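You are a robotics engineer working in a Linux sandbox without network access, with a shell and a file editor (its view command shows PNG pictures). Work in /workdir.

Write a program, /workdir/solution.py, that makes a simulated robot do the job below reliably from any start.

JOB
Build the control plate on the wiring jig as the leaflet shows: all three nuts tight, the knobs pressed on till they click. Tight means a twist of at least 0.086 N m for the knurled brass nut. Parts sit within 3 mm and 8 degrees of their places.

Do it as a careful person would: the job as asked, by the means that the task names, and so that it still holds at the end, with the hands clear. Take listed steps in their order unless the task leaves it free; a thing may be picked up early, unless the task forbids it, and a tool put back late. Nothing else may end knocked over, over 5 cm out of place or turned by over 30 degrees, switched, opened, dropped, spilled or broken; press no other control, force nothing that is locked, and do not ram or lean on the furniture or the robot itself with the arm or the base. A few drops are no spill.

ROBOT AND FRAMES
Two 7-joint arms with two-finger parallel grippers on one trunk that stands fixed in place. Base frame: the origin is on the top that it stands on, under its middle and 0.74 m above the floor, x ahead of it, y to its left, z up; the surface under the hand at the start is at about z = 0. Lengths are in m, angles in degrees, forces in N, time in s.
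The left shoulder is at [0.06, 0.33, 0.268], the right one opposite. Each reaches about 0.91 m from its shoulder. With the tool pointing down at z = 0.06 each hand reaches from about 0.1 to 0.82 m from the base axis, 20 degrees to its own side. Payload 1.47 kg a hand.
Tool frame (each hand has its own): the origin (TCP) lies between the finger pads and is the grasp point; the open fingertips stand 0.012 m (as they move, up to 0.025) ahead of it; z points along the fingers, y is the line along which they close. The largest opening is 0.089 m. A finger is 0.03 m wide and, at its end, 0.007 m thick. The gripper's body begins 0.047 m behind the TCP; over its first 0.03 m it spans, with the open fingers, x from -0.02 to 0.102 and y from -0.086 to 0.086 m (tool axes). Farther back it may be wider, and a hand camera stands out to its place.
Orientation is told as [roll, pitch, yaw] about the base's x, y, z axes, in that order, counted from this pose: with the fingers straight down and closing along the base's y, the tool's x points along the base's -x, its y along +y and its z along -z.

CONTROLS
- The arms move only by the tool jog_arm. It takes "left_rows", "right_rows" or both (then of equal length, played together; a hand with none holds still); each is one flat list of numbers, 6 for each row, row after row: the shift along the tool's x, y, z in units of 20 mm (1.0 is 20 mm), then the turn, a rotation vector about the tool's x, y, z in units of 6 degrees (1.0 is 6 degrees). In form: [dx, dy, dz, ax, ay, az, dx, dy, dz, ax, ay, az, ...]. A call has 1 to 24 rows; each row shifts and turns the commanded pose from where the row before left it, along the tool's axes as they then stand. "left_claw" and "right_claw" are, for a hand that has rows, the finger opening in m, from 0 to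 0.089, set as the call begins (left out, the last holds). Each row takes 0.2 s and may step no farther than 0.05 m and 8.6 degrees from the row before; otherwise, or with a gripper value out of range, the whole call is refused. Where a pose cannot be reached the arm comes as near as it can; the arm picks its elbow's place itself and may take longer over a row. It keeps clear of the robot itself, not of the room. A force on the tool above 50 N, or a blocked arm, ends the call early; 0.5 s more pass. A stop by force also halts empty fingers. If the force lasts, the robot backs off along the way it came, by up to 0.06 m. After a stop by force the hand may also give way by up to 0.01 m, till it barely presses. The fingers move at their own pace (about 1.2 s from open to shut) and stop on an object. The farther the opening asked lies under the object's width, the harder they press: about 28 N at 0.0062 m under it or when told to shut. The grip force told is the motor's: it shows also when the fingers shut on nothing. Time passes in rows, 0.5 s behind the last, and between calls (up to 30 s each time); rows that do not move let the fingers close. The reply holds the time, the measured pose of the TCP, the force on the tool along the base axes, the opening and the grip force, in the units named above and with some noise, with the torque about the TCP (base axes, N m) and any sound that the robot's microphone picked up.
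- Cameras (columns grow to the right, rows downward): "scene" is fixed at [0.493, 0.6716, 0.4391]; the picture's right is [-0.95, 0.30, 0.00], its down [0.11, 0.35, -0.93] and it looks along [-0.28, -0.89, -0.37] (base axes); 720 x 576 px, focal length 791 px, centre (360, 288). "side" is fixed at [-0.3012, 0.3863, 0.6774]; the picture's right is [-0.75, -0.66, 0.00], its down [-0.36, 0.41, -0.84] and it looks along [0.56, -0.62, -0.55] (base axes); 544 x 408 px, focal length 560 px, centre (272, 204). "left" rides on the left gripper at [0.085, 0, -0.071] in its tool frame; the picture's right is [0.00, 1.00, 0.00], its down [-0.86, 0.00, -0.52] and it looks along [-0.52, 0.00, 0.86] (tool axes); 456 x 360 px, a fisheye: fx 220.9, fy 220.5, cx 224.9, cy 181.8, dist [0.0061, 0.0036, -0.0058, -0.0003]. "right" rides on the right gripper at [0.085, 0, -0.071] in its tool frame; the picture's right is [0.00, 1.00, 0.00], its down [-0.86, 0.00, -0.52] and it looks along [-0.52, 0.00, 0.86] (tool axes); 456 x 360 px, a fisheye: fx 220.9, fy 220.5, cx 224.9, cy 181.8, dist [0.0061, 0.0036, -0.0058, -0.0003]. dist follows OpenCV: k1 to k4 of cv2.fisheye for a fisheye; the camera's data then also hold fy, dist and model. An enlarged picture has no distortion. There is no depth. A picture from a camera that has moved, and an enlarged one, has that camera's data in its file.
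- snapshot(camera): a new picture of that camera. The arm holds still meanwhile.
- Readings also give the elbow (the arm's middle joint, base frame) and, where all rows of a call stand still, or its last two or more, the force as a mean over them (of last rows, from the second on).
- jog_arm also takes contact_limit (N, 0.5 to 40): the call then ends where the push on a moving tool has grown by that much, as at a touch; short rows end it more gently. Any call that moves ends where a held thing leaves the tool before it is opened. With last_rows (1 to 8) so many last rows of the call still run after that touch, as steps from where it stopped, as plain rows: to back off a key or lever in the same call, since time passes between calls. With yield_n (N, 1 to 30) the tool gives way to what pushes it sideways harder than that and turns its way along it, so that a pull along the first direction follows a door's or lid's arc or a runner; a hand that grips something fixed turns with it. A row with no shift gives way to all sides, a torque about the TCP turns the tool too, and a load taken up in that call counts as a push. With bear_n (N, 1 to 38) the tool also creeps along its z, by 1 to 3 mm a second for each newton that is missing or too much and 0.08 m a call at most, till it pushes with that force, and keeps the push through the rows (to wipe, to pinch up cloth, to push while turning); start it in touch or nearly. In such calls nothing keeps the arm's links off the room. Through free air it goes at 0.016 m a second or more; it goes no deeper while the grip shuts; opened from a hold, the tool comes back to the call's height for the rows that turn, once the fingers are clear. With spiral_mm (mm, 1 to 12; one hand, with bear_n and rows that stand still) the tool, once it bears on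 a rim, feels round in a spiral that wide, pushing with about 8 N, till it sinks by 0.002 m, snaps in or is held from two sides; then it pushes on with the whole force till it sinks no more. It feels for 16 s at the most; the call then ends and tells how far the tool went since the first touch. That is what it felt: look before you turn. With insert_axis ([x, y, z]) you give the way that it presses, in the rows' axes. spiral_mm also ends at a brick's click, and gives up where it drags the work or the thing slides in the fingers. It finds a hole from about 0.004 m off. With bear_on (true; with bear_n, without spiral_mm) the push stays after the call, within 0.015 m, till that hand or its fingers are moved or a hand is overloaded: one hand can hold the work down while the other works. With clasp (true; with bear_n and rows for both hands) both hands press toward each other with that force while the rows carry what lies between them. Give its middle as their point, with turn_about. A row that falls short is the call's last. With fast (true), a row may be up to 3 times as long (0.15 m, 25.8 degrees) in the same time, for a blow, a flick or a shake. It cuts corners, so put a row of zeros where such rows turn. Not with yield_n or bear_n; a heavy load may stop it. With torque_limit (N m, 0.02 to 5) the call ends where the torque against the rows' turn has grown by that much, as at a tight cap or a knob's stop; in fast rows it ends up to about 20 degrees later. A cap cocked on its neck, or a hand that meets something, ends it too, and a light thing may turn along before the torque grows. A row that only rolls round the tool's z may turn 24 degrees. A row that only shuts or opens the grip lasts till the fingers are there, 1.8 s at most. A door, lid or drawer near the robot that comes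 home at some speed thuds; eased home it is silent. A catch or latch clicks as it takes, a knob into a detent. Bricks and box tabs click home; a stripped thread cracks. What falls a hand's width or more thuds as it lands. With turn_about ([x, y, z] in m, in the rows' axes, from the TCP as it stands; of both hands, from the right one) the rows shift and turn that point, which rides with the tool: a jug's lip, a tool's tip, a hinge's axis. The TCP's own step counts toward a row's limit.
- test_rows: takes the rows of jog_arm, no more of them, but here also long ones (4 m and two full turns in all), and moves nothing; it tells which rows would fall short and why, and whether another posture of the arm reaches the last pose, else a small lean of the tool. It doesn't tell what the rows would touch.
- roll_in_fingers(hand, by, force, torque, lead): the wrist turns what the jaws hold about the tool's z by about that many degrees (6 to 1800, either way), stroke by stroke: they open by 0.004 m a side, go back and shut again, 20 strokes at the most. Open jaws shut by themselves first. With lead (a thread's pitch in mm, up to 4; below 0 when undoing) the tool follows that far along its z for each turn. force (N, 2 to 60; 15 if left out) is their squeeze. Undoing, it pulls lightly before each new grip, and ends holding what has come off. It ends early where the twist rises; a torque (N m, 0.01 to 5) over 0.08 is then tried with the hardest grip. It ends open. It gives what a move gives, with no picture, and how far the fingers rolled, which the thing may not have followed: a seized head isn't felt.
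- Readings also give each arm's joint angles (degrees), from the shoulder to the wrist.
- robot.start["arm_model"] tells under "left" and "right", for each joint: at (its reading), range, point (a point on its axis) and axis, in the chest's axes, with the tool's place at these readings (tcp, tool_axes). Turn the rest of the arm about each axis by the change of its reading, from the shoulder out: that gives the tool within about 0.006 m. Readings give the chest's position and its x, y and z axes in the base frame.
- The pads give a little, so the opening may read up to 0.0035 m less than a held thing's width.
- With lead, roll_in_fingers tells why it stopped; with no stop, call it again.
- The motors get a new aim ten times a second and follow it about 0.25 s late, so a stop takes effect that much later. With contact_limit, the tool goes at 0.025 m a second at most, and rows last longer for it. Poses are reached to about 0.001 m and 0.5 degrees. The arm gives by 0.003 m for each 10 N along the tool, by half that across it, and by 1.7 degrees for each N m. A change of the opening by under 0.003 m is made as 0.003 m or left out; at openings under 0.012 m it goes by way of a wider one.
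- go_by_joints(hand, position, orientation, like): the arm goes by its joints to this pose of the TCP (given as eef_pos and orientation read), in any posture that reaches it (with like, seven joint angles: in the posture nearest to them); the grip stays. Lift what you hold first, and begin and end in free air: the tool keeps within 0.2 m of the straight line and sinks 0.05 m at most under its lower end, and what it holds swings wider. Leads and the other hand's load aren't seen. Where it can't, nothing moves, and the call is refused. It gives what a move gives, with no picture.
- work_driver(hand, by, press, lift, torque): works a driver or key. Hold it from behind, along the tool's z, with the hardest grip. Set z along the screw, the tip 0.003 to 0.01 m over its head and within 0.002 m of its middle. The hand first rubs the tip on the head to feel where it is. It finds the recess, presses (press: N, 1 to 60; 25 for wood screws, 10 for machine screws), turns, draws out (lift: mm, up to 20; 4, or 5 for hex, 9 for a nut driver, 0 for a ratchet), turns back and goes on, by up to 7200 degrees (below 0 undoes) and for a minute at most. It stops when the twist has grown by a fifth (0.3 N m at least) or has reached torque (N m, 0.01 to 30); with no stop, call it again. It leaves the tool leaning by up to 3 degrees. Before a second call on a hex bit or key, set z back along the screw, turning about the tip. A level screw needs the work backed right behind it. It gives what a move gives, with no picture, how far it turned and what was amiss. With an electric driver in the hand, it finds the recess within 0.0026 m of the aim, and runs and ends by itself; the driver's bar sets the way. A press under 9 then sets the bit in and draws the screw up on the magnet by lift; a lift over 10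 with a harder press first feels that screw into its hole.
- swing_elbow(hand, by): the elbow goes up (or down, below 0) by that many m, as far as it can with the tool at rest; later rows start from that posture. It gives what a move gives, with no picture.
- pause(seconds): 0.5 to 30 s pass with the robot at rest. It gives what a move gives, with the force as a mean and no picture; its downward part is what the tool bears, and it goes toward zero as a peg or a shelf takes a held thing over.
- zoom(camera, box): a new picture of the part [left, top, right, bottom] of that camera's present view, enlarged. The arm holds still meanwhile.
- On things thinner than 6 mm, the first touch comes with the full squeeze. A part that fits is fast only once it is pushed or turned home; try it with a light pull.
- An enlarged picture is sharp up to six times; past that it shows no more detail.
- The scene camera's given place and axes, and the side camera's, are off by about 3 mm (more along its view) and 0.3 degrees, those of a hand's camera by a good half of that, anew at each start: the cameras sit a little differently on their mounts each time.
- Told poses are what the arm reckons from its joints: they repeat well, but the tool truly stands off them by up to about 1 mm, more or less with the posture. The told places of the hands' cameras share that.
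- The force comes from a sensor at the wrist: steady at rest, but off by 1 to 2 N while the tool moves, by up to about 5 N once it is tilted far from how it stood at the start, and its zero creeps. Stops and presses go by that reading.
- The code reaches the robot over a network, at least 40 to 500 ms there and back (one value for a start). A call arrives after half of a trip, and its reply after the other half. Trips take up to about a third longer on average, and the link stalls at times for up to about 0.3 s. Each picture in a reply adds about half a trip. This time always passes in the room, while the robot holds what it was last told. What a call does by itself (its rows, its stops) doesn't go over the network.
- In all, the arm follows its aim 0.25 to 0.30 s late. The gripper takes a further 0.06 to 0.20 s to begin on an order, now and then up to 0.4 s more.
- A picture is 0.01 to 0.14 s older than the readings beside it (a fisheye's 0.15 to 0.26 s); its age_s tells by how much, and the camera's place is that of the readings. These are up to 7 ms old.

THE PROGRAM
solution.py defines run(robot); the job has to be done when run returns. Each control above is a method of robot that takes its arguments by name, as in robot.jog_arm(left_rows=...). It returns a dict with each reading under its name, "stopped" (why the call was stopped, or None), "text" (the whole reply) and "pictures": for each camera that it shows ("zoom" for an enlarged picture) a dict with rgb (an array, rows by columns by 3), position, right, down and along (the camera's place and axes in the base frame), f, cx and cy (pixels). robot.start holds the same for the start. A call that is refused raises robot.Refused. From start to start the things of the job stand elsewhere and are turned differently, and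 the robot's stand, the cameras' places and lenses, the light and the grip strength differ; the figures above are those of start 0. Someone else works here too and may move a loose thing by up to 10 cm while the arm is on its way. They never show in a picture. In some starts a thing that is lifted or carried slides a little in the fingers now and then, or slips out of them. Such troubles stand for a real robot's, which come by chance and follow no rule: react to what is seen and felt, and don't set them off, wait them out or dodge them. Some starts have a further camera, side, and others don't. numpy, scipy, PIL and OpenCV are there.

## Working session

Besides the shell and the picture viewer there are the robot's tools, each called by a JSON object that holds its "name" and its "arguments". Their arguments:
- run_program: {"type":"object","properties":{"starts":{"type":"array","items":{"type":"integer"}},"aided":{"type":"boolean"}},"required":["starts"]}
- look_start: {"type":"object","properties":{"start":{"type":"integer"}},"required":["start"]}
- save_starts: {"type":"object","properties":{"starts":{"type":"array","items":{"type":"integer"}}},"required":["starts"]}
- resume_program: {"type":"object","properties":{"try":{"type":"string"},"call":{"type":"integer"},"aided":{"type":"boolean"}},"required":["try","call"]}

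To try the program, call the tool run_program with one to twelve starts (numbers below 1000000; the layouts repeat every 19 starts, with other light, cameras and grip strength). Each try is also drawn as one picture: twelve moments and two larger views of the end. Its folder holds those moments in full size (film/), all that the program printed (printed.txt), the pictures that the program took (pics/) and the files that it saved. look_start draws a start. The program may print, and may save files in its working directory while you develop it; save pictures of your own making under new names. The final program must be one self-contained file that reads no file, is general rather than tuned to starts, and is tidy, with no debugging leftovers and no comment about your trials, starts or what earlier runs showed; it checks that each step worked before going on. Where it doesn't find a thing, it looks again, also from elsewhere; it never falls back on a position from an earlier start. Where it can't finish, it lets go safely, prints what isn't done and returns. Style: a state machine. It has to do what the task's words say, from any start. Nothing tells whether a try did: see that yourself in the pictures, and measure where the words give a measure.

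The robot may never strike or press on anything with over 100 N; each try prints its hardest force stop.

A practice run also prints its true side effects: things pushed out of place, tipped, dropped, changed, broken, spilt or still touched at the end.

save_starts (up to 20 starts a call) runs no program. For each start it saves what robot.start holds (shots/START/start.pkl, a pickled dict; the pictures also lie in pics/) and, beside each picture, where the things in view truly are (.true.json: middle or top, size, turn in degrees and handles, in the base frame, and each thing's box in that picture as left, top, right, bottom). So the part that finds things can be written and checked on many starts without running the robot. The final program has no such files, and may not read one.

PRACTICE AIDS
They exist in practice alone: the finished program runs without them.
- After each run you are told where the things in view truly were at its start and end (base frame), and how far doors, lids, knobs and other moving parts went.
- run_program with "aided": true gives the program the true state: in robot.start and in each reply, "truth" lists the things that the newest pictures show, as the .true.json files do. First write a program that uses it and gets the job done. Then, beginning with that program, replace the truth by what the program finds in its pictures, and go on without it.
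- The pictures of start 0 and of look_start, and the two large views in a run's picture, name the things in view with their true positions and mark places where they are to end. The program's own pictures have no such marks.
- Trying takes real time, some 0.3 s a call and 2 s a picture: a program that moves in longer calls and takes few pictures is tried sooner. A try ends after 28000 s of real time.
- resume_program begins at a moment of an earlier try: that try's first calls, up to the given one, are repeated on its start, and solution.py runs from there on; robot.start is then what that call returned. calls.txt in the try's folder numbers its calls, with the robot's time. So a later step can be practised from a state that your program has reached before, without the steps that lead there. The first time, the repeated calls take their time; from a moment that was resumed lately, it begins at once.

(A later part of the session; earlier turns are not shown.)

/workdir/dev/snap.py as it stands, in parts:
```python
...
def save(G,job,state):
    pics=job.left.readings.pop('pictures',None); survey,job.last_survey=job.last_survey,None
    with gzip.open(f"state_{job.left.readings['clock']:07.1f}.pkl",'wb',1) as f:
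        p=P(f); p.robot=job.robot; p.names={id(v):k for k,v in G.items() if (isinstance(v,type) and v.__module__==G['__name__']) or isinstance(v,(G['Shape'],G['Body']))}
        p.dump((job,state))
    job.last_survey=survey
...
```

View /workdir/exp/rest149.png

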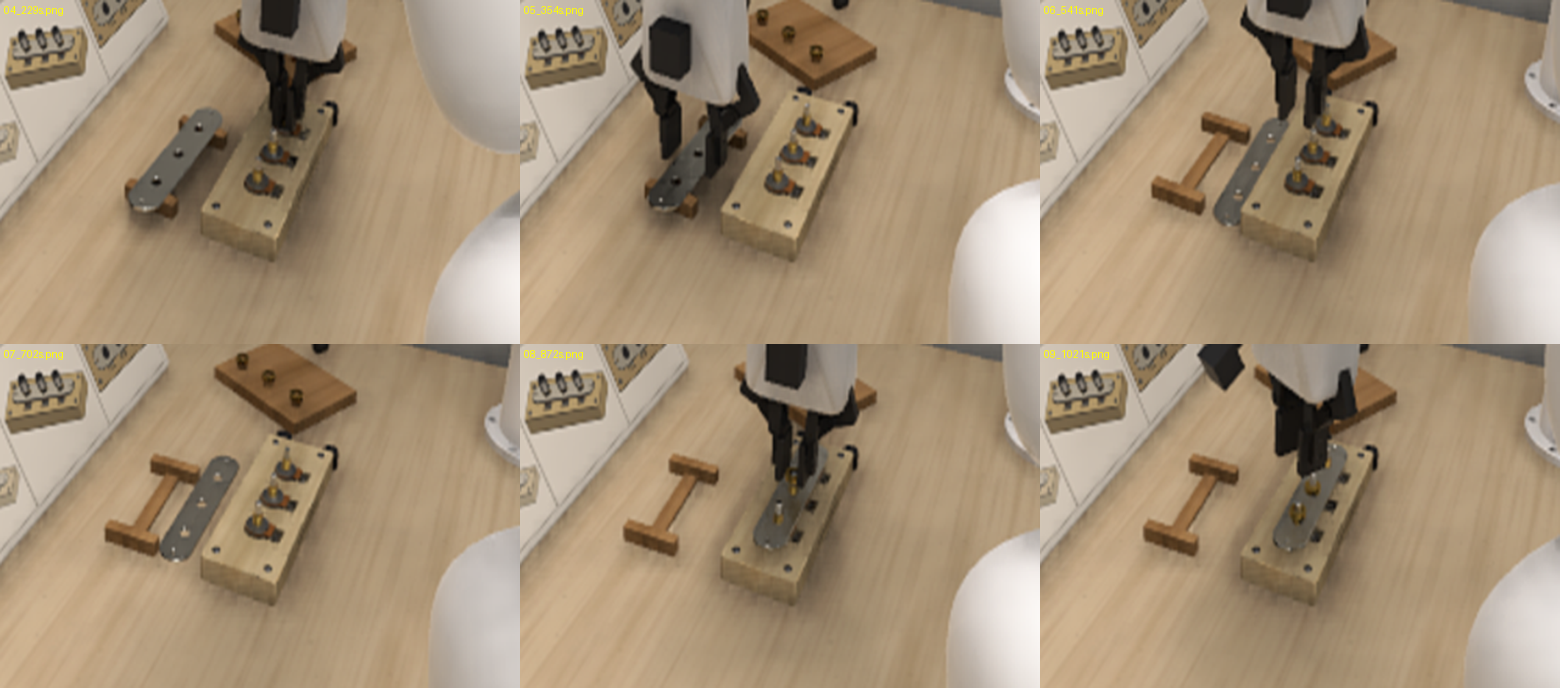

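{"name": "run_program", "arguments": {"starts": [153,154,155,156,157,158,159,160,161,162,163,164], "aided": false}}

```text
start 153: the program ran to its end; ended at 1226 s after 766 calls; force stops 0; side effects: none; picture: runs/077_start153/film.png
truly, at the start (base frame, m): control pot middle [0.378, 0.194, 0.017], turned 52.0 degrees; control pot middle [0.274, 0.169, 0.017], turned 87.0 degrees; control pot middle [0.104, 0.114, 0.017], turned -168.0 degrees; control plate middle [0.4, -0.093, 0.015], turned -82.0 degrees; knurled brass nut middle [0.178, -0.247, 0.024], turned 87.0 degrees; black dome knob middle [0.227, -0.285, 0.023], turned -147.0 degrees; knurled brass nut middle [0.228, -0.25, 0.024], turned 87.0 degrees; black dome knob middle [0.428, 0.036, 0.009], turned 29.0 degrees; knurled brass nut middle [0.278, -0.252, 0.024], turned 87.0 degrees; black dome knob middle [0.246, -0.135, 0.009], turned 102.0 degrees; knob board middle [0.226, -0.278, 0.013], turned -93.0 degrees; control plate leaflet middle [0.61, -0.045, 0.133], turned -94.0 degrees; plate rest middle [0.4, -0.093, 0.007], turned -82.0 degrees; pole piece middle [0.394, 0.296, 0.021], turned -90.0 degrees; pole piece middle [0.362, 0.296, 0.021], turned -90.0 degrees; pole piece middle [0.33, 0.296, 0.021], turned -90.0 degrees
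truly, at the end (base frame, m): control pot middle [0.299, -0.115, 0.03], turned -93.0 degrees; control pot middle [0.299, -0.07, 0.03], turned -92.0 degrees; control pot middle [0.299, -0.025, 0.03], turned -92.0 degrees; control plate middle [0.304, -0.071, 0.028], turned -90.0 degrees; knurled brass nut middle [0.304, -0.115, 0.032], turned -32.0 degrees; black dome knob middle [0.304, -0.115, 0.046], turned -73.0 degrees; knurled brass nut middle [0.304, -0.025, 0.032], turned 113.0 degrees; black dome knob middle [0.304, -0.025, 0.046], turned 35.0 degrees; knurled brass nut middle [0.304, -0.07, 0.032], turned 101.0 degrees; black dome knob middle [0.304, -0.07, 0.046], turned 14.0 degrees; plate rest middle [0.4, -0.093, 0.007], turned -82.0 degrees; control plate leaflet middle [0.61, -0.045, 0.133], turned -94.0 degrees; pole piece middle [0.298, 0.296, 0.021], turned -90.0 degrees; pole piece middle [0.266, 0.296, 0.021], turned -90.0 degrees; pole piece middle [0.33, 0.296, 0.021], turned -90.0 degrees; knob board middle [0.226, -0.278, 0.013], turned -93.0 degrees
The control plate is built.

start 154: the program ran to its end; ended at 928 s after 683 calls; force stops 0; side effects: none; picture: runs/077_start154/film.png
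truly, at the start (base frame, m): control pot middle [0.189, 0.064, 0.017], turned 96.0 degrees; control pot middle [0.28, 0.113, 0.017], turned -38.0 degrees; control pot middle [0.351, 0.098, 0.017], turned 17.0 degrees; control plate middle [0.401, -0.08, 0.015], turned -97.0 degrees; knurled brass nut middle [0.21, -0.218, 0.024], turned 62.0 degrees; black dome knob middle [0.415, -0.391, 0.009], turned 142.0 degrees; knurled brass nut middle [0.254, -0.242, 0.024], turned 62.0 degrees; black dome knob middle [0.168, -0.081, 0.009], turned -66.0 degrees; knurled brass nut middle [0.297, -0.266, 0.024], turned 62.0 degrees; black dome knob middle [0.422, 0.011, 0.009], turned 149.0 degrees; control plate leaflet middle [0.583, -0.059, 0.133], turned -91.0 degrees; plate rest middle [0.401, -0.08, 0.007], turned -97.0 degrees; knob board middle [0.24, -0.267, 0.013], turned -118.0 degrees; pole piece middle [0.394, 0.296, 0.021], turned -90.0 degrees; pole piece middle [0.362, 0.296, 0.021], turned -90.0 degrees; pole piece middle [0.33, 0.296, 0.021], turned -90.0 degrees
truly, at the end (base frame, m): control pot middle [0.299, -0.114, 0.03], turned -90.0 degrees; control pot middle [0.3, -0.025, 0.03], turned -89.0 degrees; control pot middle [0.3, -0.07, 0.03], turned -91.0 degrees; control plate middle [0.304, -0.07, 0.028], turned -90.0 degrees; knurled brass nut middle [0.305, -0.071, 0.032], turned 36.0 degrees; black dome knob middle [0.304, -0.114, 0.046], turned 113.0 degrees; knurled brass nut middle [0.305, -0.024, 0.032], turned -57.0 degrees; black dome knob middle [0.305, -0.071, 0.046], turned -53.0 degrees; knurled brass nut middle [0.304, -0.114, 0.032], turned -59.0 degrees; black dome knob middle [0.305, -0.024, 0.046], turned 72.0 degrees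; plate rest middle [0.401, -0.08, 0.007], turned -97.0 degrees; control plate leaflet middle [0.583, -0.059, 0.133], turned -91.0 degrees; knob board middle [0.24, -0.267, 0.013], turned -118.0 degrees; pole piece middle [0.298, 0.296, 0.021], turned -90.0 degrees; pole piece middle [0.266, 0.296, 0.021], turned -90.0 degrees; pole piece middle [0.33, 0.296, 0.021], turned -90.0 degrees
The control plate is built.

start 155: the program ran to its end; ended at 1420 s after 865 calls; force stops 0; side effects: none; picture: runs/077_start155/film.png
truly, at the start (base frame, m): control pot middle [0.285, 0.051, 0.017], turned 150.0 degrees; control pot middle [0.294, 0.17, 0.017], turned 45.0 degrees; control pot middle [0.386, 0.171, 0.017], turned -154.0 degrees; control plate middle [0.41, -0.025, 0.015], turned -67.0 degrees; knurled brass nut middle [0.296, -0.284, 0.024], turned 92.0 degrees; black dome knob middle [0.183, -0.271, 0.009], turned 71.0 degrees; knurled brass nut middle [0.346, -0.283, 0.024], turned 92.0 degrees; black dome knob middle [0.376, 0.064, 0.009], turned 150.0 degrees; knurled brass nut middle [0.396, -0.282, 0.024], turned 92.0 degrees; black dome knob middle [0.37, -0.042, 0.009], turned -160.0 degrees; knob board middle [0.347, -0.311, 0.013], turned -88.0 degrees; plate rest middle [0.41, -0.024, 0.007], turned -67.0 degrees; control plate leaflet middle [0.596, -0.051, 0.133], turned -95.0 degrees; pole piece middle [0.394, 0.296, 0.021], turned -90.0 degrees; pole piece middle [0.362, 0.296, 0.021], turned -90.0 degrees; pole piece middle [0.33, 0.296, 0.021], turned -90.0 degrees
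truly, at the end (base frame, m): control pot middle [0.3, -0.025, 0.03], turned -94.0 degrees; control pot middle [0.3, -0.07, 0.03], turned -94.0 degrees; control pot middle [0.3, -0.115, 0.03], turned -94.0 degrees; control plate middle [0.305, -0.071, 0.028], turned -90.0 degrees; knurled brass nut middle [0.305, -0.071, 0.032], turned 109.0 degrees; black dome knob middle [0.305, -0.116, 0.046], turned -166.0 degrees; knurled brass nut middle [0.305, -0.026, 0.032], turned -33.0 degrees; black dome knob middle [0.305, -0.026, 0.046], turned 135.0 degrees; knurled brass nut middle [0.305, -0.116, 0.032], turned -43.0 degrees; black dome knob middle [0.305, -0.071, 0.046], turned 126.0 degrees; plate rest middle [0.41, -0.025, 0.007], turned -67.0 degrees; control plate leaflet middle [0.596, -0.051, 0.133], turned -95.0 degrees; pole piece middle [0.298, 0.296, 0.021], turned -90.0 degrees; pole piece middle [0.266, 0.296, 0.021], turned -90.0 degrees; pole piece middle [0.33, 0.296, 0.021], turned -90.0 degrees; pole piece middle [0.362, 0.296, 0.021], turned -90.0 degrees
Trouble in set_down: the left arm was stopped: stopped in row 8 (left hand): the held thing left the tool; the commanded pose is now the measured one
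The control plate is built.

start 156: the program ran to its end; ended at 1631 s after 946 calls; force stops 0; side effects: none; picture: runs/077_start156/film.png
truly, at the start (base frame, m): control pot middle [0.268, 0.165, 0.017], turned -82.0 degrees; control pot middle [0.172, -0.018, 0.017], turned 83.0 degrees; control pot middle [0.248, -0.062, 0.017], turned 180.0 degrees; control plate middle [0.416, -0.038, 0.015], turned -104.0 degrees; knurled brass nut middle [0.281, -0.227, 0.024], turned 60.0 degrees; black dome knob middle [0.348, -0.315, 0.023], turned -63.0 degrees; knurled brass nut middle [0.324, -0.253, 0.024], turned 60.0 degrees; black dome knob middle [0.392, 0.097, 0.009], turned -61.0 degrees; knurled brass nut middle [0.368, -0.278, 0.024], turned 60.0 degrees; black dome knob middle [0.465, -0.33, 0.009], turned -113.0 degrees; control plate leaflet middle [0.584, -0.088, 0.133], turned -89.0 degrees; plate rest middle [0.416, -0.038, 0.007], turned -104.0 degrees; knob board middle [0.31, -0.277, 0.013], turned -120.0 degrees; pole piece middle [0.394, 0.296, 0.021], turned -90.0 degrees; pole piece middle [0.362, 0.296, 0.021], turned -90.0 degrees; pole piece middle [0.33, 0.296, 0.021], turned -90.0 degrees
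truly, at the end (base frame, m): control pot middle [0.298, -0.115, 0.03], turned -92.0 degrees; control pot middle [0.299, -0.07, 0.03], turned -94.0 degrees; control pot middle [0.3, -0.025, 0.03], turned -94.0 degrees; control plate middle [0.304, -0.071, 0.028], turned -90.0 degrees; knurled brass nut middle [0.304, -0.071, 0.032], turned 77.0 degrees; black dome knob middle [0.304, -0.071, 0.046], turned -64.0 degrees; knurled brass nut middle [0.305, -0.026, 0.032], turned -95.0 degrees; black dome knob middle [0.305, -0.026, 0.046], turned -128.0 degrees; knurled brass nut middle [0.303, -0.115, 0.032], turned -75.0 degrees; black dome knob middle [0.303, -0.115, 0.046], turned -42.0 degrees; plate rest middle [0.416, -0.038, 0.007], turned -104.0 degrees; control plate leaflet middle [0.584, -0.088, 0.133], turned -89.0 degrees; knob board middle [0.31, -0.277, 0.013], turned -120.0 degrees; pole piece middle [0.298, 0.296, 0.021], turned -90.0 degrees; pole piece middle [0.266, 0.296, 0.021], turned -90.0 degrees; pole piece middle [0.33, 0.296, 0.021], turned -90.0 degrees
Trouble in fit_pot: the left arm was stopped: stopped in row 11 (left hand): the held thing left the tool; the commanded pose is now the measured one
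Trouble in take: the fingers do not hold the plate: they are 23.6 mm apart
The control plate is built.

start 157: the program ran to its end; ended at 938 s after 642 calls; force stops 0; side effects: none; picture: runs/077_start157/film.png
truly, at the start (base frame, m): control pot middle [0.154, -0.137, 0.017], turned 107.0 degrees; control pot middle [0.106, -0.025, 0.017], turned -54.0 degrees; control pot middle [0.224, -0.08, 0.017], turned 34.0 degrees; control plate middle [0.389, -0.02, 0.015], turned -92.0 degrees; knurled brass nut middle [0.318, -0.284, 0.024], turned 93.0 degrees; black dome knob middle [0.264, -0.354, 0.009], turned -102.0 degrees; knurled brass nut middle [0.368, -0.282, 0.024], turned 93.0 degrees; black dome knob middle [0.218, -0.009, 0.009], turned -177.0 degrees; knurled brass nut middle [0.418, -0.28, 0.024], turned 93.0 degrees; black dome knob middle [0.218, -0.325, 0.009], turned -79.0 degrees; control plate leaflet middle [0.614, -0.168, 0.133], turned -86.0 degrees; plate rest middle [0.389, -0.02, 0.007], turned -92.0 degrees; knob board middle [0.369, -0.31, 0.013], turned -87.0 degrees; pole piece middle [0.394, 0.296, 0.021], turned -90.0 degrees
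truly, at the end (base frame, m): control pot middle [0.299, -0.025, 0.03], turned -90.0 degrees; control pot middle [0.299, -0.115, 0.03], turned -91.0 degrees; control pot middle [0.299, -0.07, 0.03], turned -91.0 degrees; control plate middle [0.304, -0.071, 0.028], turned -90.0 degrees; knurled brass nut middle [0.304, -0.071, 0.032], turned 95.0 degrees; black dome knob middle [0.304, -0.025, 0.046], turned -120.0 degrees; knurled brass nut middle [0.304, -0.025, 0.032], turned -56.0 degrees; black dome knob middle [0.304, -0.071, 0.046], turned -179.0 degrees; knurled brass nut middle [0.304, -0.115, 0.032], turned -42.0 degrees; black dome knob middle [0.304, -0.115, 0.046], turned -26.0 degrees; plate rest middle [0.389, -0.02, 0.007], turned -92.0 degrees; pole piece middle [0.298, 0.296, 0.021], turned -90.0 degrees; pole piece middle [0.266, 0.296, 0.021], turned -90.0 degrees; pole piece middle [0.33, 0.296, 0.021], turned -90.0 degrees; pole piece middle [0.362, 0.296, 0.021], turned -90.0 degrees; pole piece middle [0.394, 0.296, 0.021], turned -90.0 degrees
The control plate is built.

start 158: the program ran to its end; ended at 1357 s after 761 calls; force stops 0; side effects: none; picture: runs/077_start158/film.png
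truly, at the start (base frame, m): control pot middle [0.285, 0.074, 0.017], turned 142.0 degrees; control pot middle [0.364, -0.004, 0.017], turned 34.0 degrees; control pot middle [0.305, 0.18, 0.017], turned -45.0 degrees; control plate middle [0.441, -0.017, 0.015], turned -94.0 degrees; knurled brass nut middle [0.302, -0.305, 0.024], turned 115.0 degrees; black dome knob middle [0.476, -0.144, 0.009], turned -98.0 degrees; knurled brass nut middle [0.347, -0.284, 0.024], turned 115.0 degrees; black dome knob middle [0.199, -0.231, 0.009], turned 141.0 degrees; knurled brass nut middle [0.392, -0.263, 0.024], turned 115.0 degrees; black dome knob middle [0.372, -0.083, 0.009], turned -41.0 degrees; plate rest middle [0.441, -0.017, 0.007], turned -94.0 degrees; control plate leaflet middle [0.606, -0.095, 0.133], turned -89.0 degrees; knob board middle [0.359, -0.309, 0.013], turned -65.0 degrees; pole piece middle [0.394, 0.296, 0.021], turned -90.0 degrees; pole piece middle [0.362, 0.296, 0.021], turned -90.0 degrees; pole piece middle [0.33, 0.296, 0.021], turned -90.0 degrees
truly, at the end (base frame, m): control pot middle [0.301, -0.07, 0.03], turned -94.0 degrees; control pot middle [0.3, -0.115, 0.03], turned -94.0 degrees; control pot middle [0.3, -0.025, 0.03], turned -94.0 degrees; control plate middle [0.305, -0.07, 0.028], turned -89.0 degrees; knurled brass nut middle [0.305, -0.116, 0.032], turned -8.0 degrees; black dome knob middle [0.305, -0.026, 0.046], turned -47.0 degrees; knurled brass nut middle [0.305, -0.026, 0.032], turned -23.0 degrees; black dome knob middle [0.305, -0.116, 0.046], turned 157.0 degrees; knurled brass nut middle [0.306, -0.071, 0.032], turned 94.0 degrees; black dome knob middle [0.306, -0.071, 0.046], turned -101.0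 degrees; plate rest middle [0.441, -0.017, 0.007], turned -94.0 degrees; control plate leaflet middle [0.606, -0.095, 0.133], turned -89.0 degrees; pole piece middle [0.298, 0.296, 0.021], turned -90.0 degrees; pole piece middle [0.266, 0.296, 0.021], turned -90.0 degrees; pole piece middle [0.33, 0.296, 0.021], turned -90.0 degrees; pole piece middle [0.362, 0.296, 0.021], turned -90.0 degrees
The control plate is built.

start 159: the program ran to its end; ended at 1362 s after 760 calls; force stops 0; side effects: none; picture: runs/077_start159/film.png
truly, at the start (base frame, m): control pot middle [0.314, -0.038, 0.017], turned 76.0 degrees; control pot middle [0.16, 0.061, 0.017], turned 48.0 degrees; control pot middle [0.155, -0.166, 0.017], turned -120.0 degrees; control plate middle [0.34, -0.189, 0.015], turned -96.0 degrees; knurled brass nut middle [0.208, -0.36, 0.024], turned 90.0 degrees; black dome knob middle [0.33, -0.285, 0.009], turned -100.0 degrees; knurled brass nut middle [0.258, -0.359, 0.024], turned 90.0 degrees; black dome knob middle [0.18, -0.236, 0.009], turned -1.0 degrees; knurled brass nut middle [0.308, -0.359, 0.024], turned 90.0 degrees; black dome knob middle [0.426, -0.313, 0.009], turned -71.0 degrees; control plate leaflet middle [0.566, -0.219, 0.133], turned -88.0 degrees; plate rest middle [0.34, -0.189, 0.007], turned -96.0 degrees; pole piece middle [0.344, 0.196, 0.021], turned -90.0 degrees; pole piece middle [0.312, 0.196, 0.021], turned -90.0 degrees; pole piece middle [0.28, 0.196, 0.021], turned -90.0 degrees; knob board middle [0.258, -0.387, 0.013], turned -90.0 degrees
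truly, at the end (base frame, m): control pot middle [0.249, -0.125, 0.03], turned -93.0 degrees; control pot middle [0.249, -0.215, 0.03], turned -94.0 degrees; control pot middle [0.25, -0.17, 0.03], turned -94.0 degrees; control plate middle [0.254, -0.17, 0.028], turned -89.0 degrees; knurled brass nut middle [0.254, -0.126, 0.032], turned -7.0 degrees; black dome knob middle [0.255, -0.171, 0.046], turned -100.0 degrees; knurled brass nut middle [0.255, -0.171, 0.032], turned 69.0 degrees; black dome knob middle [0.254, -0.126, 0.046], turned -15.0 degrees; knurled brass nut middle [0.254, -0.216, 0.032], turned -19.0 degrees; black dome knob middle [0.254, -0.216, 0.046], turned -130.0 degrees; pole piece middle [0.28, 0.196, 0.021], turned -90.0 degrees; pole piece middle [0.312, 0.196, 0.021], turned -90.0 degrees; pole piece middle [0.248, 0.196, 0.021], turned -90.0 degrees; pole piece middle [0.344, 0.196, 0.021], turned -90.0 degrees; pole piece middle [0.216, 0.196, 0.021], turned -90.0 degrees; plate rest middle [0.34, -0.189, 0.007], turned -96.0 degrees
The control plate is built.

start 160: the program ran to its end; ended at 1315 s after 798 calls; force stops 0; side effects: none; picture: runs/077_start160/film.png
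truly, at the start (base frame, m): control pot middle [0.216, -0.17, 0.017], turned -13.0 degrees; control pot middle [0.356, 0.189, 0.017], turned -131.0 degrees; control pot middle [0.409, -0.169, 0.017], turned -66.0 degrees; control plate middle [0.416, 0.009, 0.015], turned -77.0 degrees; knurled brass nut middle [0.332, -0.265, 0.024], turned 80.0 degrees; black dome knob middle [0.241, -0.357, 0.009], turned -157.0 degrees; knurled brass nut middle [0.381, -0.274, 0.024], turned 80.0 degrees; black dome knob middle [0.255, -0.02, 0.009], turned 41.0 degrees; knurled brass nut middle [0.431, -0.283, 0.024], turned 80.0 degrees; black dome knob middle [0.491, -0.249, 0.009], turned -27.0 degrees; control plate leaflet middle [0.623, -0.058, 0.133], turned -90.0 degrees; plate rest middle [0.416, 0.009, 0.007], turned -77.0 degrees; knob board middle [0.376, -0.301, 0.013], turned -100.0 degrees; pole piece middle [0.394, 0.296, 0.021], turned -90.0 degrees; pole piece middle [0.362, 0.296, 0.021], turned -90.0 degrees; pole piece middle [0.33, 0.296, 0.021], turned -90.0 degrees
truly, at the end (base frame, m): control pot middle [0.3, -0.07, 0.03], turned -91.0 degrees; control pot middle [0.299, -0.115, 0.03], turned -91.0 degrees; control pot middle [0.3, -0.025, 0.03], turned -91.0 degrees; control plate middle [0.305, -0.07, 0.028], turned -90.0 degrees; knurled brass nut middle [0.305, -0.07, 0.032], turned 59.0 degrees; black dome knob middle [0.304, -0.115, 0.046], turned -113.0 degrees; knurled brass nut middle [0.305, -0.025, 0.032], turned -58.0 degrees; black dome knob middle [0.305, -0.07, 0.046], turned -49.0 degrees; knurled brass nut middle [0.304, -0.115, 0.032], turned -31.0 degrees; black dome knob middle [0.305, -0.025, 0.046], turned -26.0 degrees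; plate rest middle [0.437, 0.016, 0.007], turned -69.0 degrees; control plate leaflet middle [0.623, -0.058, 0.133], turned -90.0 degrees; pole piece middle [0.298, 0.296, 0.021], turned -90.0 degrees; pole piece middle [0.266, 0.296, 0.021], turned -90.0 degrees; pole piece middle [0.33, 0.296, 0.021], turned -90.0 degrees; pole piece middle [0.362, 0.296, 0.021], turned -90.0 degrees
Trouble in fit_plate: the left arm was stopped: stopped in row 7 (left hand): the held thing left the tool; the commanded pose is now the measured one
Trouble in fit_nut: the left arm was stopped: stopped in row 2 (left hand): the held thing left the tool; the commanded pose is now the measured one
The control plate is built.

start 161: the program ran to its end; ended at 1558 s after 1149 calls; force stops 0; side effects: none; picture: runs/077_start161/film.png
truly, at the start (base frame, m): control pot middle [0.379, 0.071, 0.017], turned 33.0 degrees; control pot middle [0.038, -0.108, 0.017], turned -110.0 degrees; control pot middle [0.192, -0.279, 0.017], turned -154.0 degrees; control plate middle [0.392, -0.138, 0.015], turned -98.0 degrees; knurled brass nut middle [0.336, -0.373, 0.024], turned 86.0 degrees; black dome knob middle [0.419, -0.441, 0.023], turned 4.0 degrees; knurled brass nut middle [0.386, -0.377, 0.024], turned 86.0 degrees; black dome knob middle [0.326, -0.282, 0.009], turned -163.0 degrees; knurled brass nut middle [0.436, -0.38, 0.024], turned 86.0 degrees; black dome knob middle [0.238, -0.41, 0.009], turned -159.0 degrees; control plate leaflet middle [0.591, -0.099, 0.133], turned -88.0 degrees; plate rest middle [0.392, -0.138, 0.007], turned -98.0 degrees; pole piece middle [0.394, 0.196, 0.021], turned -90.0 degrees; pole piece middle [0.362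, 0.196, 0.021], turned -90.0 degrees; knob board middle [0.384, -0.405, 0.013], turned -94.0 degrees; pole piece middle [0.33, 0.196, 0.021], turned -90.0 degrees
truly, at the end (base frame, m): control pot middle [0.299, -0.171, 0.03], turned -90.0 degrees; control pot middle [0.299, -0.125, 0.03], turned -90.0 degrees; control pot middle [0.299, -0.215, 0.03], turned -90.0 degrees; control plate middle [0.305, -0.171, 0.028], turned -90.0 degrees; knurled brass nut middle [0.304, -0.171, 0.032], turned 106.0 degrees; black dome knob middle [0.304, -0.215, 0.046], turned 147.0 degrees; knurled brass nut middle [0.304, -0.125, 0.032], turned 46.0 degrees; black dome knob middle [0.304, -0.171, 0.046], turned -161.0 degrees; knurled brass nut middle [0.304, -0.215, 0.032], turned 40.0 degrees; black dome knob middle [0.304, -0.125, 0.046], turned -163.0 degrees; pole piece middle [0.298, 0.196, 0.021], turned -90.0 degrees; plate rest middle [0.392, -0.138, 0.007], turned -98.0 degrees; pole piece middle [0.266, 0.196, 0.021], turned -90.0 degrees; pole piece middle [0.33, 0.196, 0.021], turned -90.0 degrees; pole piece middle [0.362, 0.196, 0.021], turned -90.0 degrees; pole piece middle [0.394, 0.196, 0.021], turned -90.0 degrees
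Trouble in fit_pot: the left arm was stopped: stopped in row 12 (left hand): the held thing left the tool; the commanded pose is now the measured one
Trouble in take: the fingers do not hold the pot: they are 16.3 mm apart
Trouble in set_down: the left arm was stopped: stopped in row 13 (left hand): the held thing left the tool; the commanded pose is now the measured one
The control plate is built.

start 162: the program ran to its end; ended at 1203 s after 817 calls; force stops 0; side effects: none; picture: runs/077_start162/film.png
truly, at the start (base frame, m): control pot middle [0.194, -0.091, 0.017], turned 27.0 degrees; control pot middle [0.324, 0.169, 0.017], turned -66.0 degrees; control pot middle [0.365, 0.099, 0.017], turned 73.0 degrees; control plate middle [0.41, -0.035, 0.015], turned -95.0 degrees; knurled brass nut middle [0.264, -0.273, 0.024], turned 91.0 degrees; black dome knob middle [0.45, -0.214, 0.009], turned -84.0 degrees; knurled brass nut middle [0.314, -0.272, 0.024], turned 91.0 degrees; black dome knob middle [0.248, 0.021, 0.009], turned -107.0 degrees; knurled brass nut middle [0.364, -0.27, 0.024], turned 91.0 degrees; black dome knob middle [0.418, -0.345, 0.009], turned -120.0 degrees; control plate leaflet middle [0.598, -0.019, 0.133], turned -86.0 degrees; knob board middle [0.315, -0.3, 0.013], turned -89.0 degrees; plate rest middle [0.41, -0.035, 0.007], turned -95.0 degrees; pole piece middle [0.394, 0.296, 0.021], turned -90.0 degrees; pole piece middle [0.362, 0.296, 0.021], turned -90.0 degrees; pole piece middle [0.33, 0.296, 0.021], turned -90.0 degrees
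truly, at the end (base frame, m): control pot middle [0.3, -0.07, 0.03], turned -90.0 degrees; control pot middle [0.3, -0.115, 0.03], turned -92.0 degrees; control pot middle [0.299, -0.025, 0.03], turned -90.0 degrees; control plate middle [0.305, -0.071, 0.028], turned -89.0 degrees; knurled brass nut middle [0.304, -0.025, 0.032], turned -31.0 degrees; black dome knob middle [0.304, -0.025, 0.046], turned -85.0 degrees; knurled brass nut middle [0.305, -0.07, 0.032], turned 88.0 degrees; black dome knob middle [0.305, -0.07, 0.046], turned 163.0 degrees; knurled brass nut middle [0.305, -0.115, 0.032], turned -38.0 degrees; black dome knob middle [0.305, -0.115, 0.046], turned -179.0 degrees; plate rest middle [0.411, -0.035, 0.007], turned -95.0 degrees; control plate leaflet middle [0.598, -0.019, 0.133], turned -86.0 degrees; pole piece middle [0.298, 0.296, 0.021], turned -90.0 degrees; pole piece middle [0.266, 0.296, 0.021], turned -90.0 degrees; pole piece middle [0.33, 0.296, 0.021], turned -90.0 degrees; pole piece middle [0.362, 0.296, 0.021], turned -90.0 degrees
Trouble in approach: the pot is not at [329. 171.   7.]
The control plate is built.

start 163: the program ran to its end; ended at 981 s after 724 calls; force stops 0; side effects: none; picture: runs/077_start163/film.png
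truly, at the start (base frame, m): control pot middle [0.139, -0.075, 0.017], turned -179.0 degrees; control pot middle [0.255, 0.007, 0.017], turned 103.0 degrees; control pot middle [0.304, 0.178, 0.017], turned 70.0 degrees; control plate middle [0.355, -0.063, 0.015], turned -77.0 degrees; knurled brass nut middle [0.226, -0.271, 0.024], turned 90.0 degrees; black dome knob middle [0.295, -0.315, 0.023], turned 70.0 degrees; knurled brass nut middle [0.276, -0.271, 0.024], turned 90.0 degrees; black dome knob middle [0.372, 0.082, 0.009], turned 163.0 degrees; knurled brass nut middle [0.326, -0.271, 0.024], turned 90.0 degrees; black dome knob middle [0.334, -0.422, 0.009], turned 34.0 degrees; control plate leaflet middle [0.571, -0.058, 0.133], turned -92.0 degrees; plate rest middle [0.355, -0.063, 0.007], turned -77.0 degrees; knob board middle [0.275, -0.299, 0.013], turned -90.0 degrees
truly, at the end (base frame, m): control pot middle [0.25, -0.12, 0.03], turned -91.0 degrees; control pot middle [0.25, -0.075, 0.03], turned -90.0 degrees; control pot middle [0.25, -0.165, 0.03], turned -91.0 degrees; control plate middle [0.256, -0.12, 0.028], turned -90.0 degrees; knurled brass nut middle [0.255, -0.165, 0.032], turned -14.0 degrees; black dome knob middle [0.255, -0.12, 0.046], turned 71.0 degrees; knurled brass nut middle [0.255, -0.12, 0.032], turned 68.0 degrees; black dome knob middle [0.255, -0.075, 0.046], turned 0.0 degrees; knurled brass nut middle [0.255, -0.075, 0.032], turned -44.0 degrees; black dome knob middle [0.255, -0.165, 0.046], turned 109.0 degrees; plate rest middle [0.355, -0.063, 0.007], turned -77.0 degrees; control plate leaflet middle [0.571, -0.058, 0.133], turned -92.0 degrees; pole piece middle [0.28, 0.246, 0.021], turned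 -90.0 degrees; pole piece middle [0.312, 0.246, 0.021], turned -90.0 degrees; pole piece middle [0.248, 0.246, 0.021], turned -90.0 degrees; pole piece middle [0.344, 0.246, 0.021], turned -90.0 degrees
The control plate is built.

start 164: the program ran to its end; ended at 1549 s after 1120 calls; force stops 0; side effects: none; picture: runs/077_start164/film.png
truly, at the start (base frame, m): control pot middle [0.325, 0.09, 0.017], turned 7.0 degrees; control pot middle [0.383, 0.102, 0.017], turned -142.0 degrees; control pot middle [0.125, -0.127, 0.017], turned -35.0 degrees; control plate middle [0.346, -0.091, 0.015], turned -92.0 degrees; knurled brass nut middle [0.265, -0.302, 0.024], turned 118.0 degrees; black dome knob middle [0.306, -0.069, 0.009], turned -67.0 degrees; knurled brass nut middle [0.309, -0.279, 0.024], turned 118.0 degrees; black dome knob middle [0.186, -0.331, 0.009], turned -110.0 degrees; knurled brass nut middle [0.353, -0.256, 0.024], turned 118.0 degrees; black dome knob middle [0.271, -0.245, 0.009], turned -172.0 degrees; control plate leaflet middle [0.542, -0.022, 0.133], turned -89.0 degrees; plate rest middle [0.346, -0.091, 0.007], turned -92.0 degrees; knob board middle [0.322, -0.304, 0.013], turned -62.0 degrees; pole piece middle [0.344, 0.296, 0.021], turned -90.0 degrees; pole piece middle [0.312, 0.296, 0.021], turned -90.0 degrees; pole piece middle [0.28, 0.296, 0.021], turned -90.0 degrees
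truly, at the end (base frame, m): control pot middle [0.25, -0.025, 0.03], turned -93.0 degrees; control pot middle [0.25, -0.115, 0.03], turned -93.0 degrees; control pot middle [0.25, -0.07, 0.03], turned -92.0 degrees; control plate middle [0.255, -0.07, 0.028], turned -89.0 degrees; knurled brass nut middle [0.255, -0.115, 0.032], turned -8.0 degrees; black dome knob middle [0.255, -0.025, 0.046], turned 107.0 degrees; knurled brass nut middle [0.255, -0.025, 0.032], turned 0.0 degrees; black dome knob middle [0.255, -0.115, 0.046], turned -80.0 degrees; knurled brass nut middle [0.255, -0.07, 0.032], turned 116.0 degrees; black dome knob middle [0.255, -0.07, 0.046], turned 86.0 degrees; plate rest middle [0.345, -0.091, 0.007], turned -92.0 degrees; control plate leaflet middle [0.542, -0.022, 0.133], turned -89.0 degrees; pole piece middle [0.28, 0.296, 0.021], turned -90.0 degrees; pole piece middle [0.312, 0.296, 0.021], turned -90.0 degrees; pole piece middle [0.248, 0.296, 0.021], turned -90.0 degrees; pole piece middle [0.344, 0.296, 0.021], turned -90.0 degrees
Trouble in fit_plate: the left arm was stopped: stopped in row 10 (left hand): the held thing left the tool; the commanded pose is now the measured one
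Trouble in take: the fingers do not hold the plate: they are 24.4 mm apart
The control plate is built.
```

```bash
cd /workdir && cmp solution.py runs/077_start164/solution.py && echo "delivered file = tested file"; grep -c "left the tool" runs/077_*/printed.txt; grep -h "do not hold" runs/077_*/printed.txt
python - <<'E'
from PIL import Image, ImageDraw
import glob
o=Image.new('RGB',(1600,960))
for k,s in enumerate(range(153,165)):
    f=sorted(glob.glob(f'/workdir/runs/077_start{s}/film/*.png'))[-1]
    im=Image.open(f).convert('RGB').resize((400,320),Image.LANCZOS)
    ImageDraw.Draw(im).text((4,4),str(s),fill='yellow'); o.paste(im,(400*(k%4),320*(k//4)))
o.save('/workdir/exp/ends077.png')
E
```

```text
delivered file = tested file
runs/077_start153/printed.txt:0
runs/077_start154/printed.txt:0
runs/077_start155/printed.txt:1
runs/077_start156/printed.txt:1
runs/077_start157/printed.txt:0
runs/077_start158/printed.txt:0
runs/077_start159/printed.txt:0
runs/077_start160/printed.txt:2
runs/077_start161/printed.txt:2
runs/077_start162/printed.txt:0
runs/077_start163/printed.txt:0
runs/077_start164/printed.txt:1
Trouble in take: the fingers do not hold the plate: they are 23.6 mm apart
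Trouble in take: the fingers do not hold the pot: they are 16.3 mm apart
Trouble in take: the fingers do not hold the plate: they are 24.4 mm apart
```

View /workdir/exp/ends077.png

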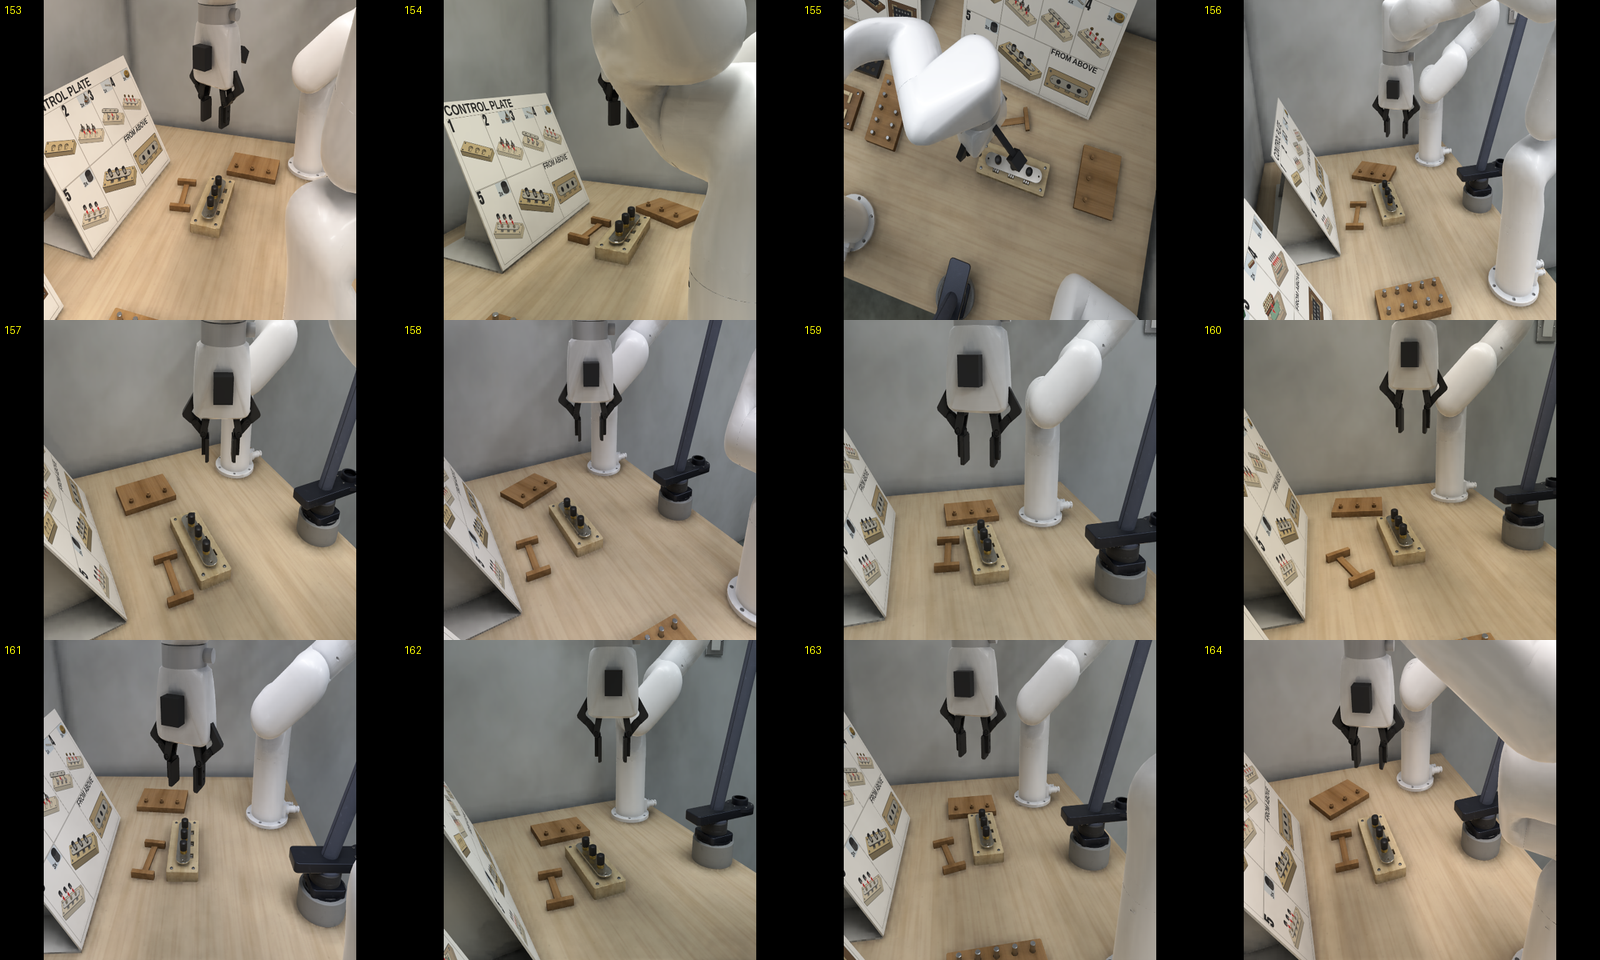

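View /workdir/runs/077_start160/film.png

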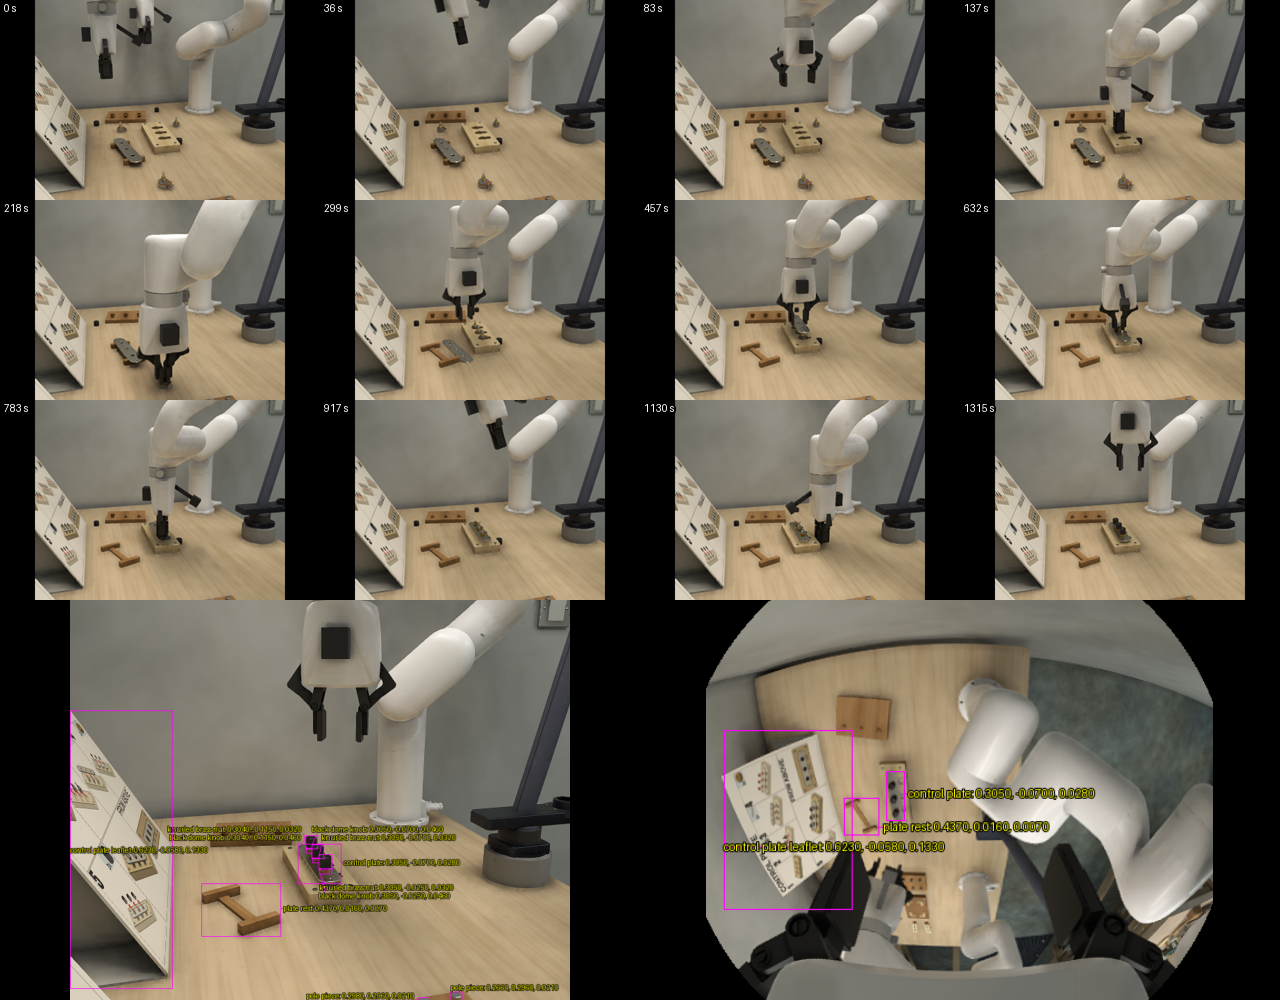

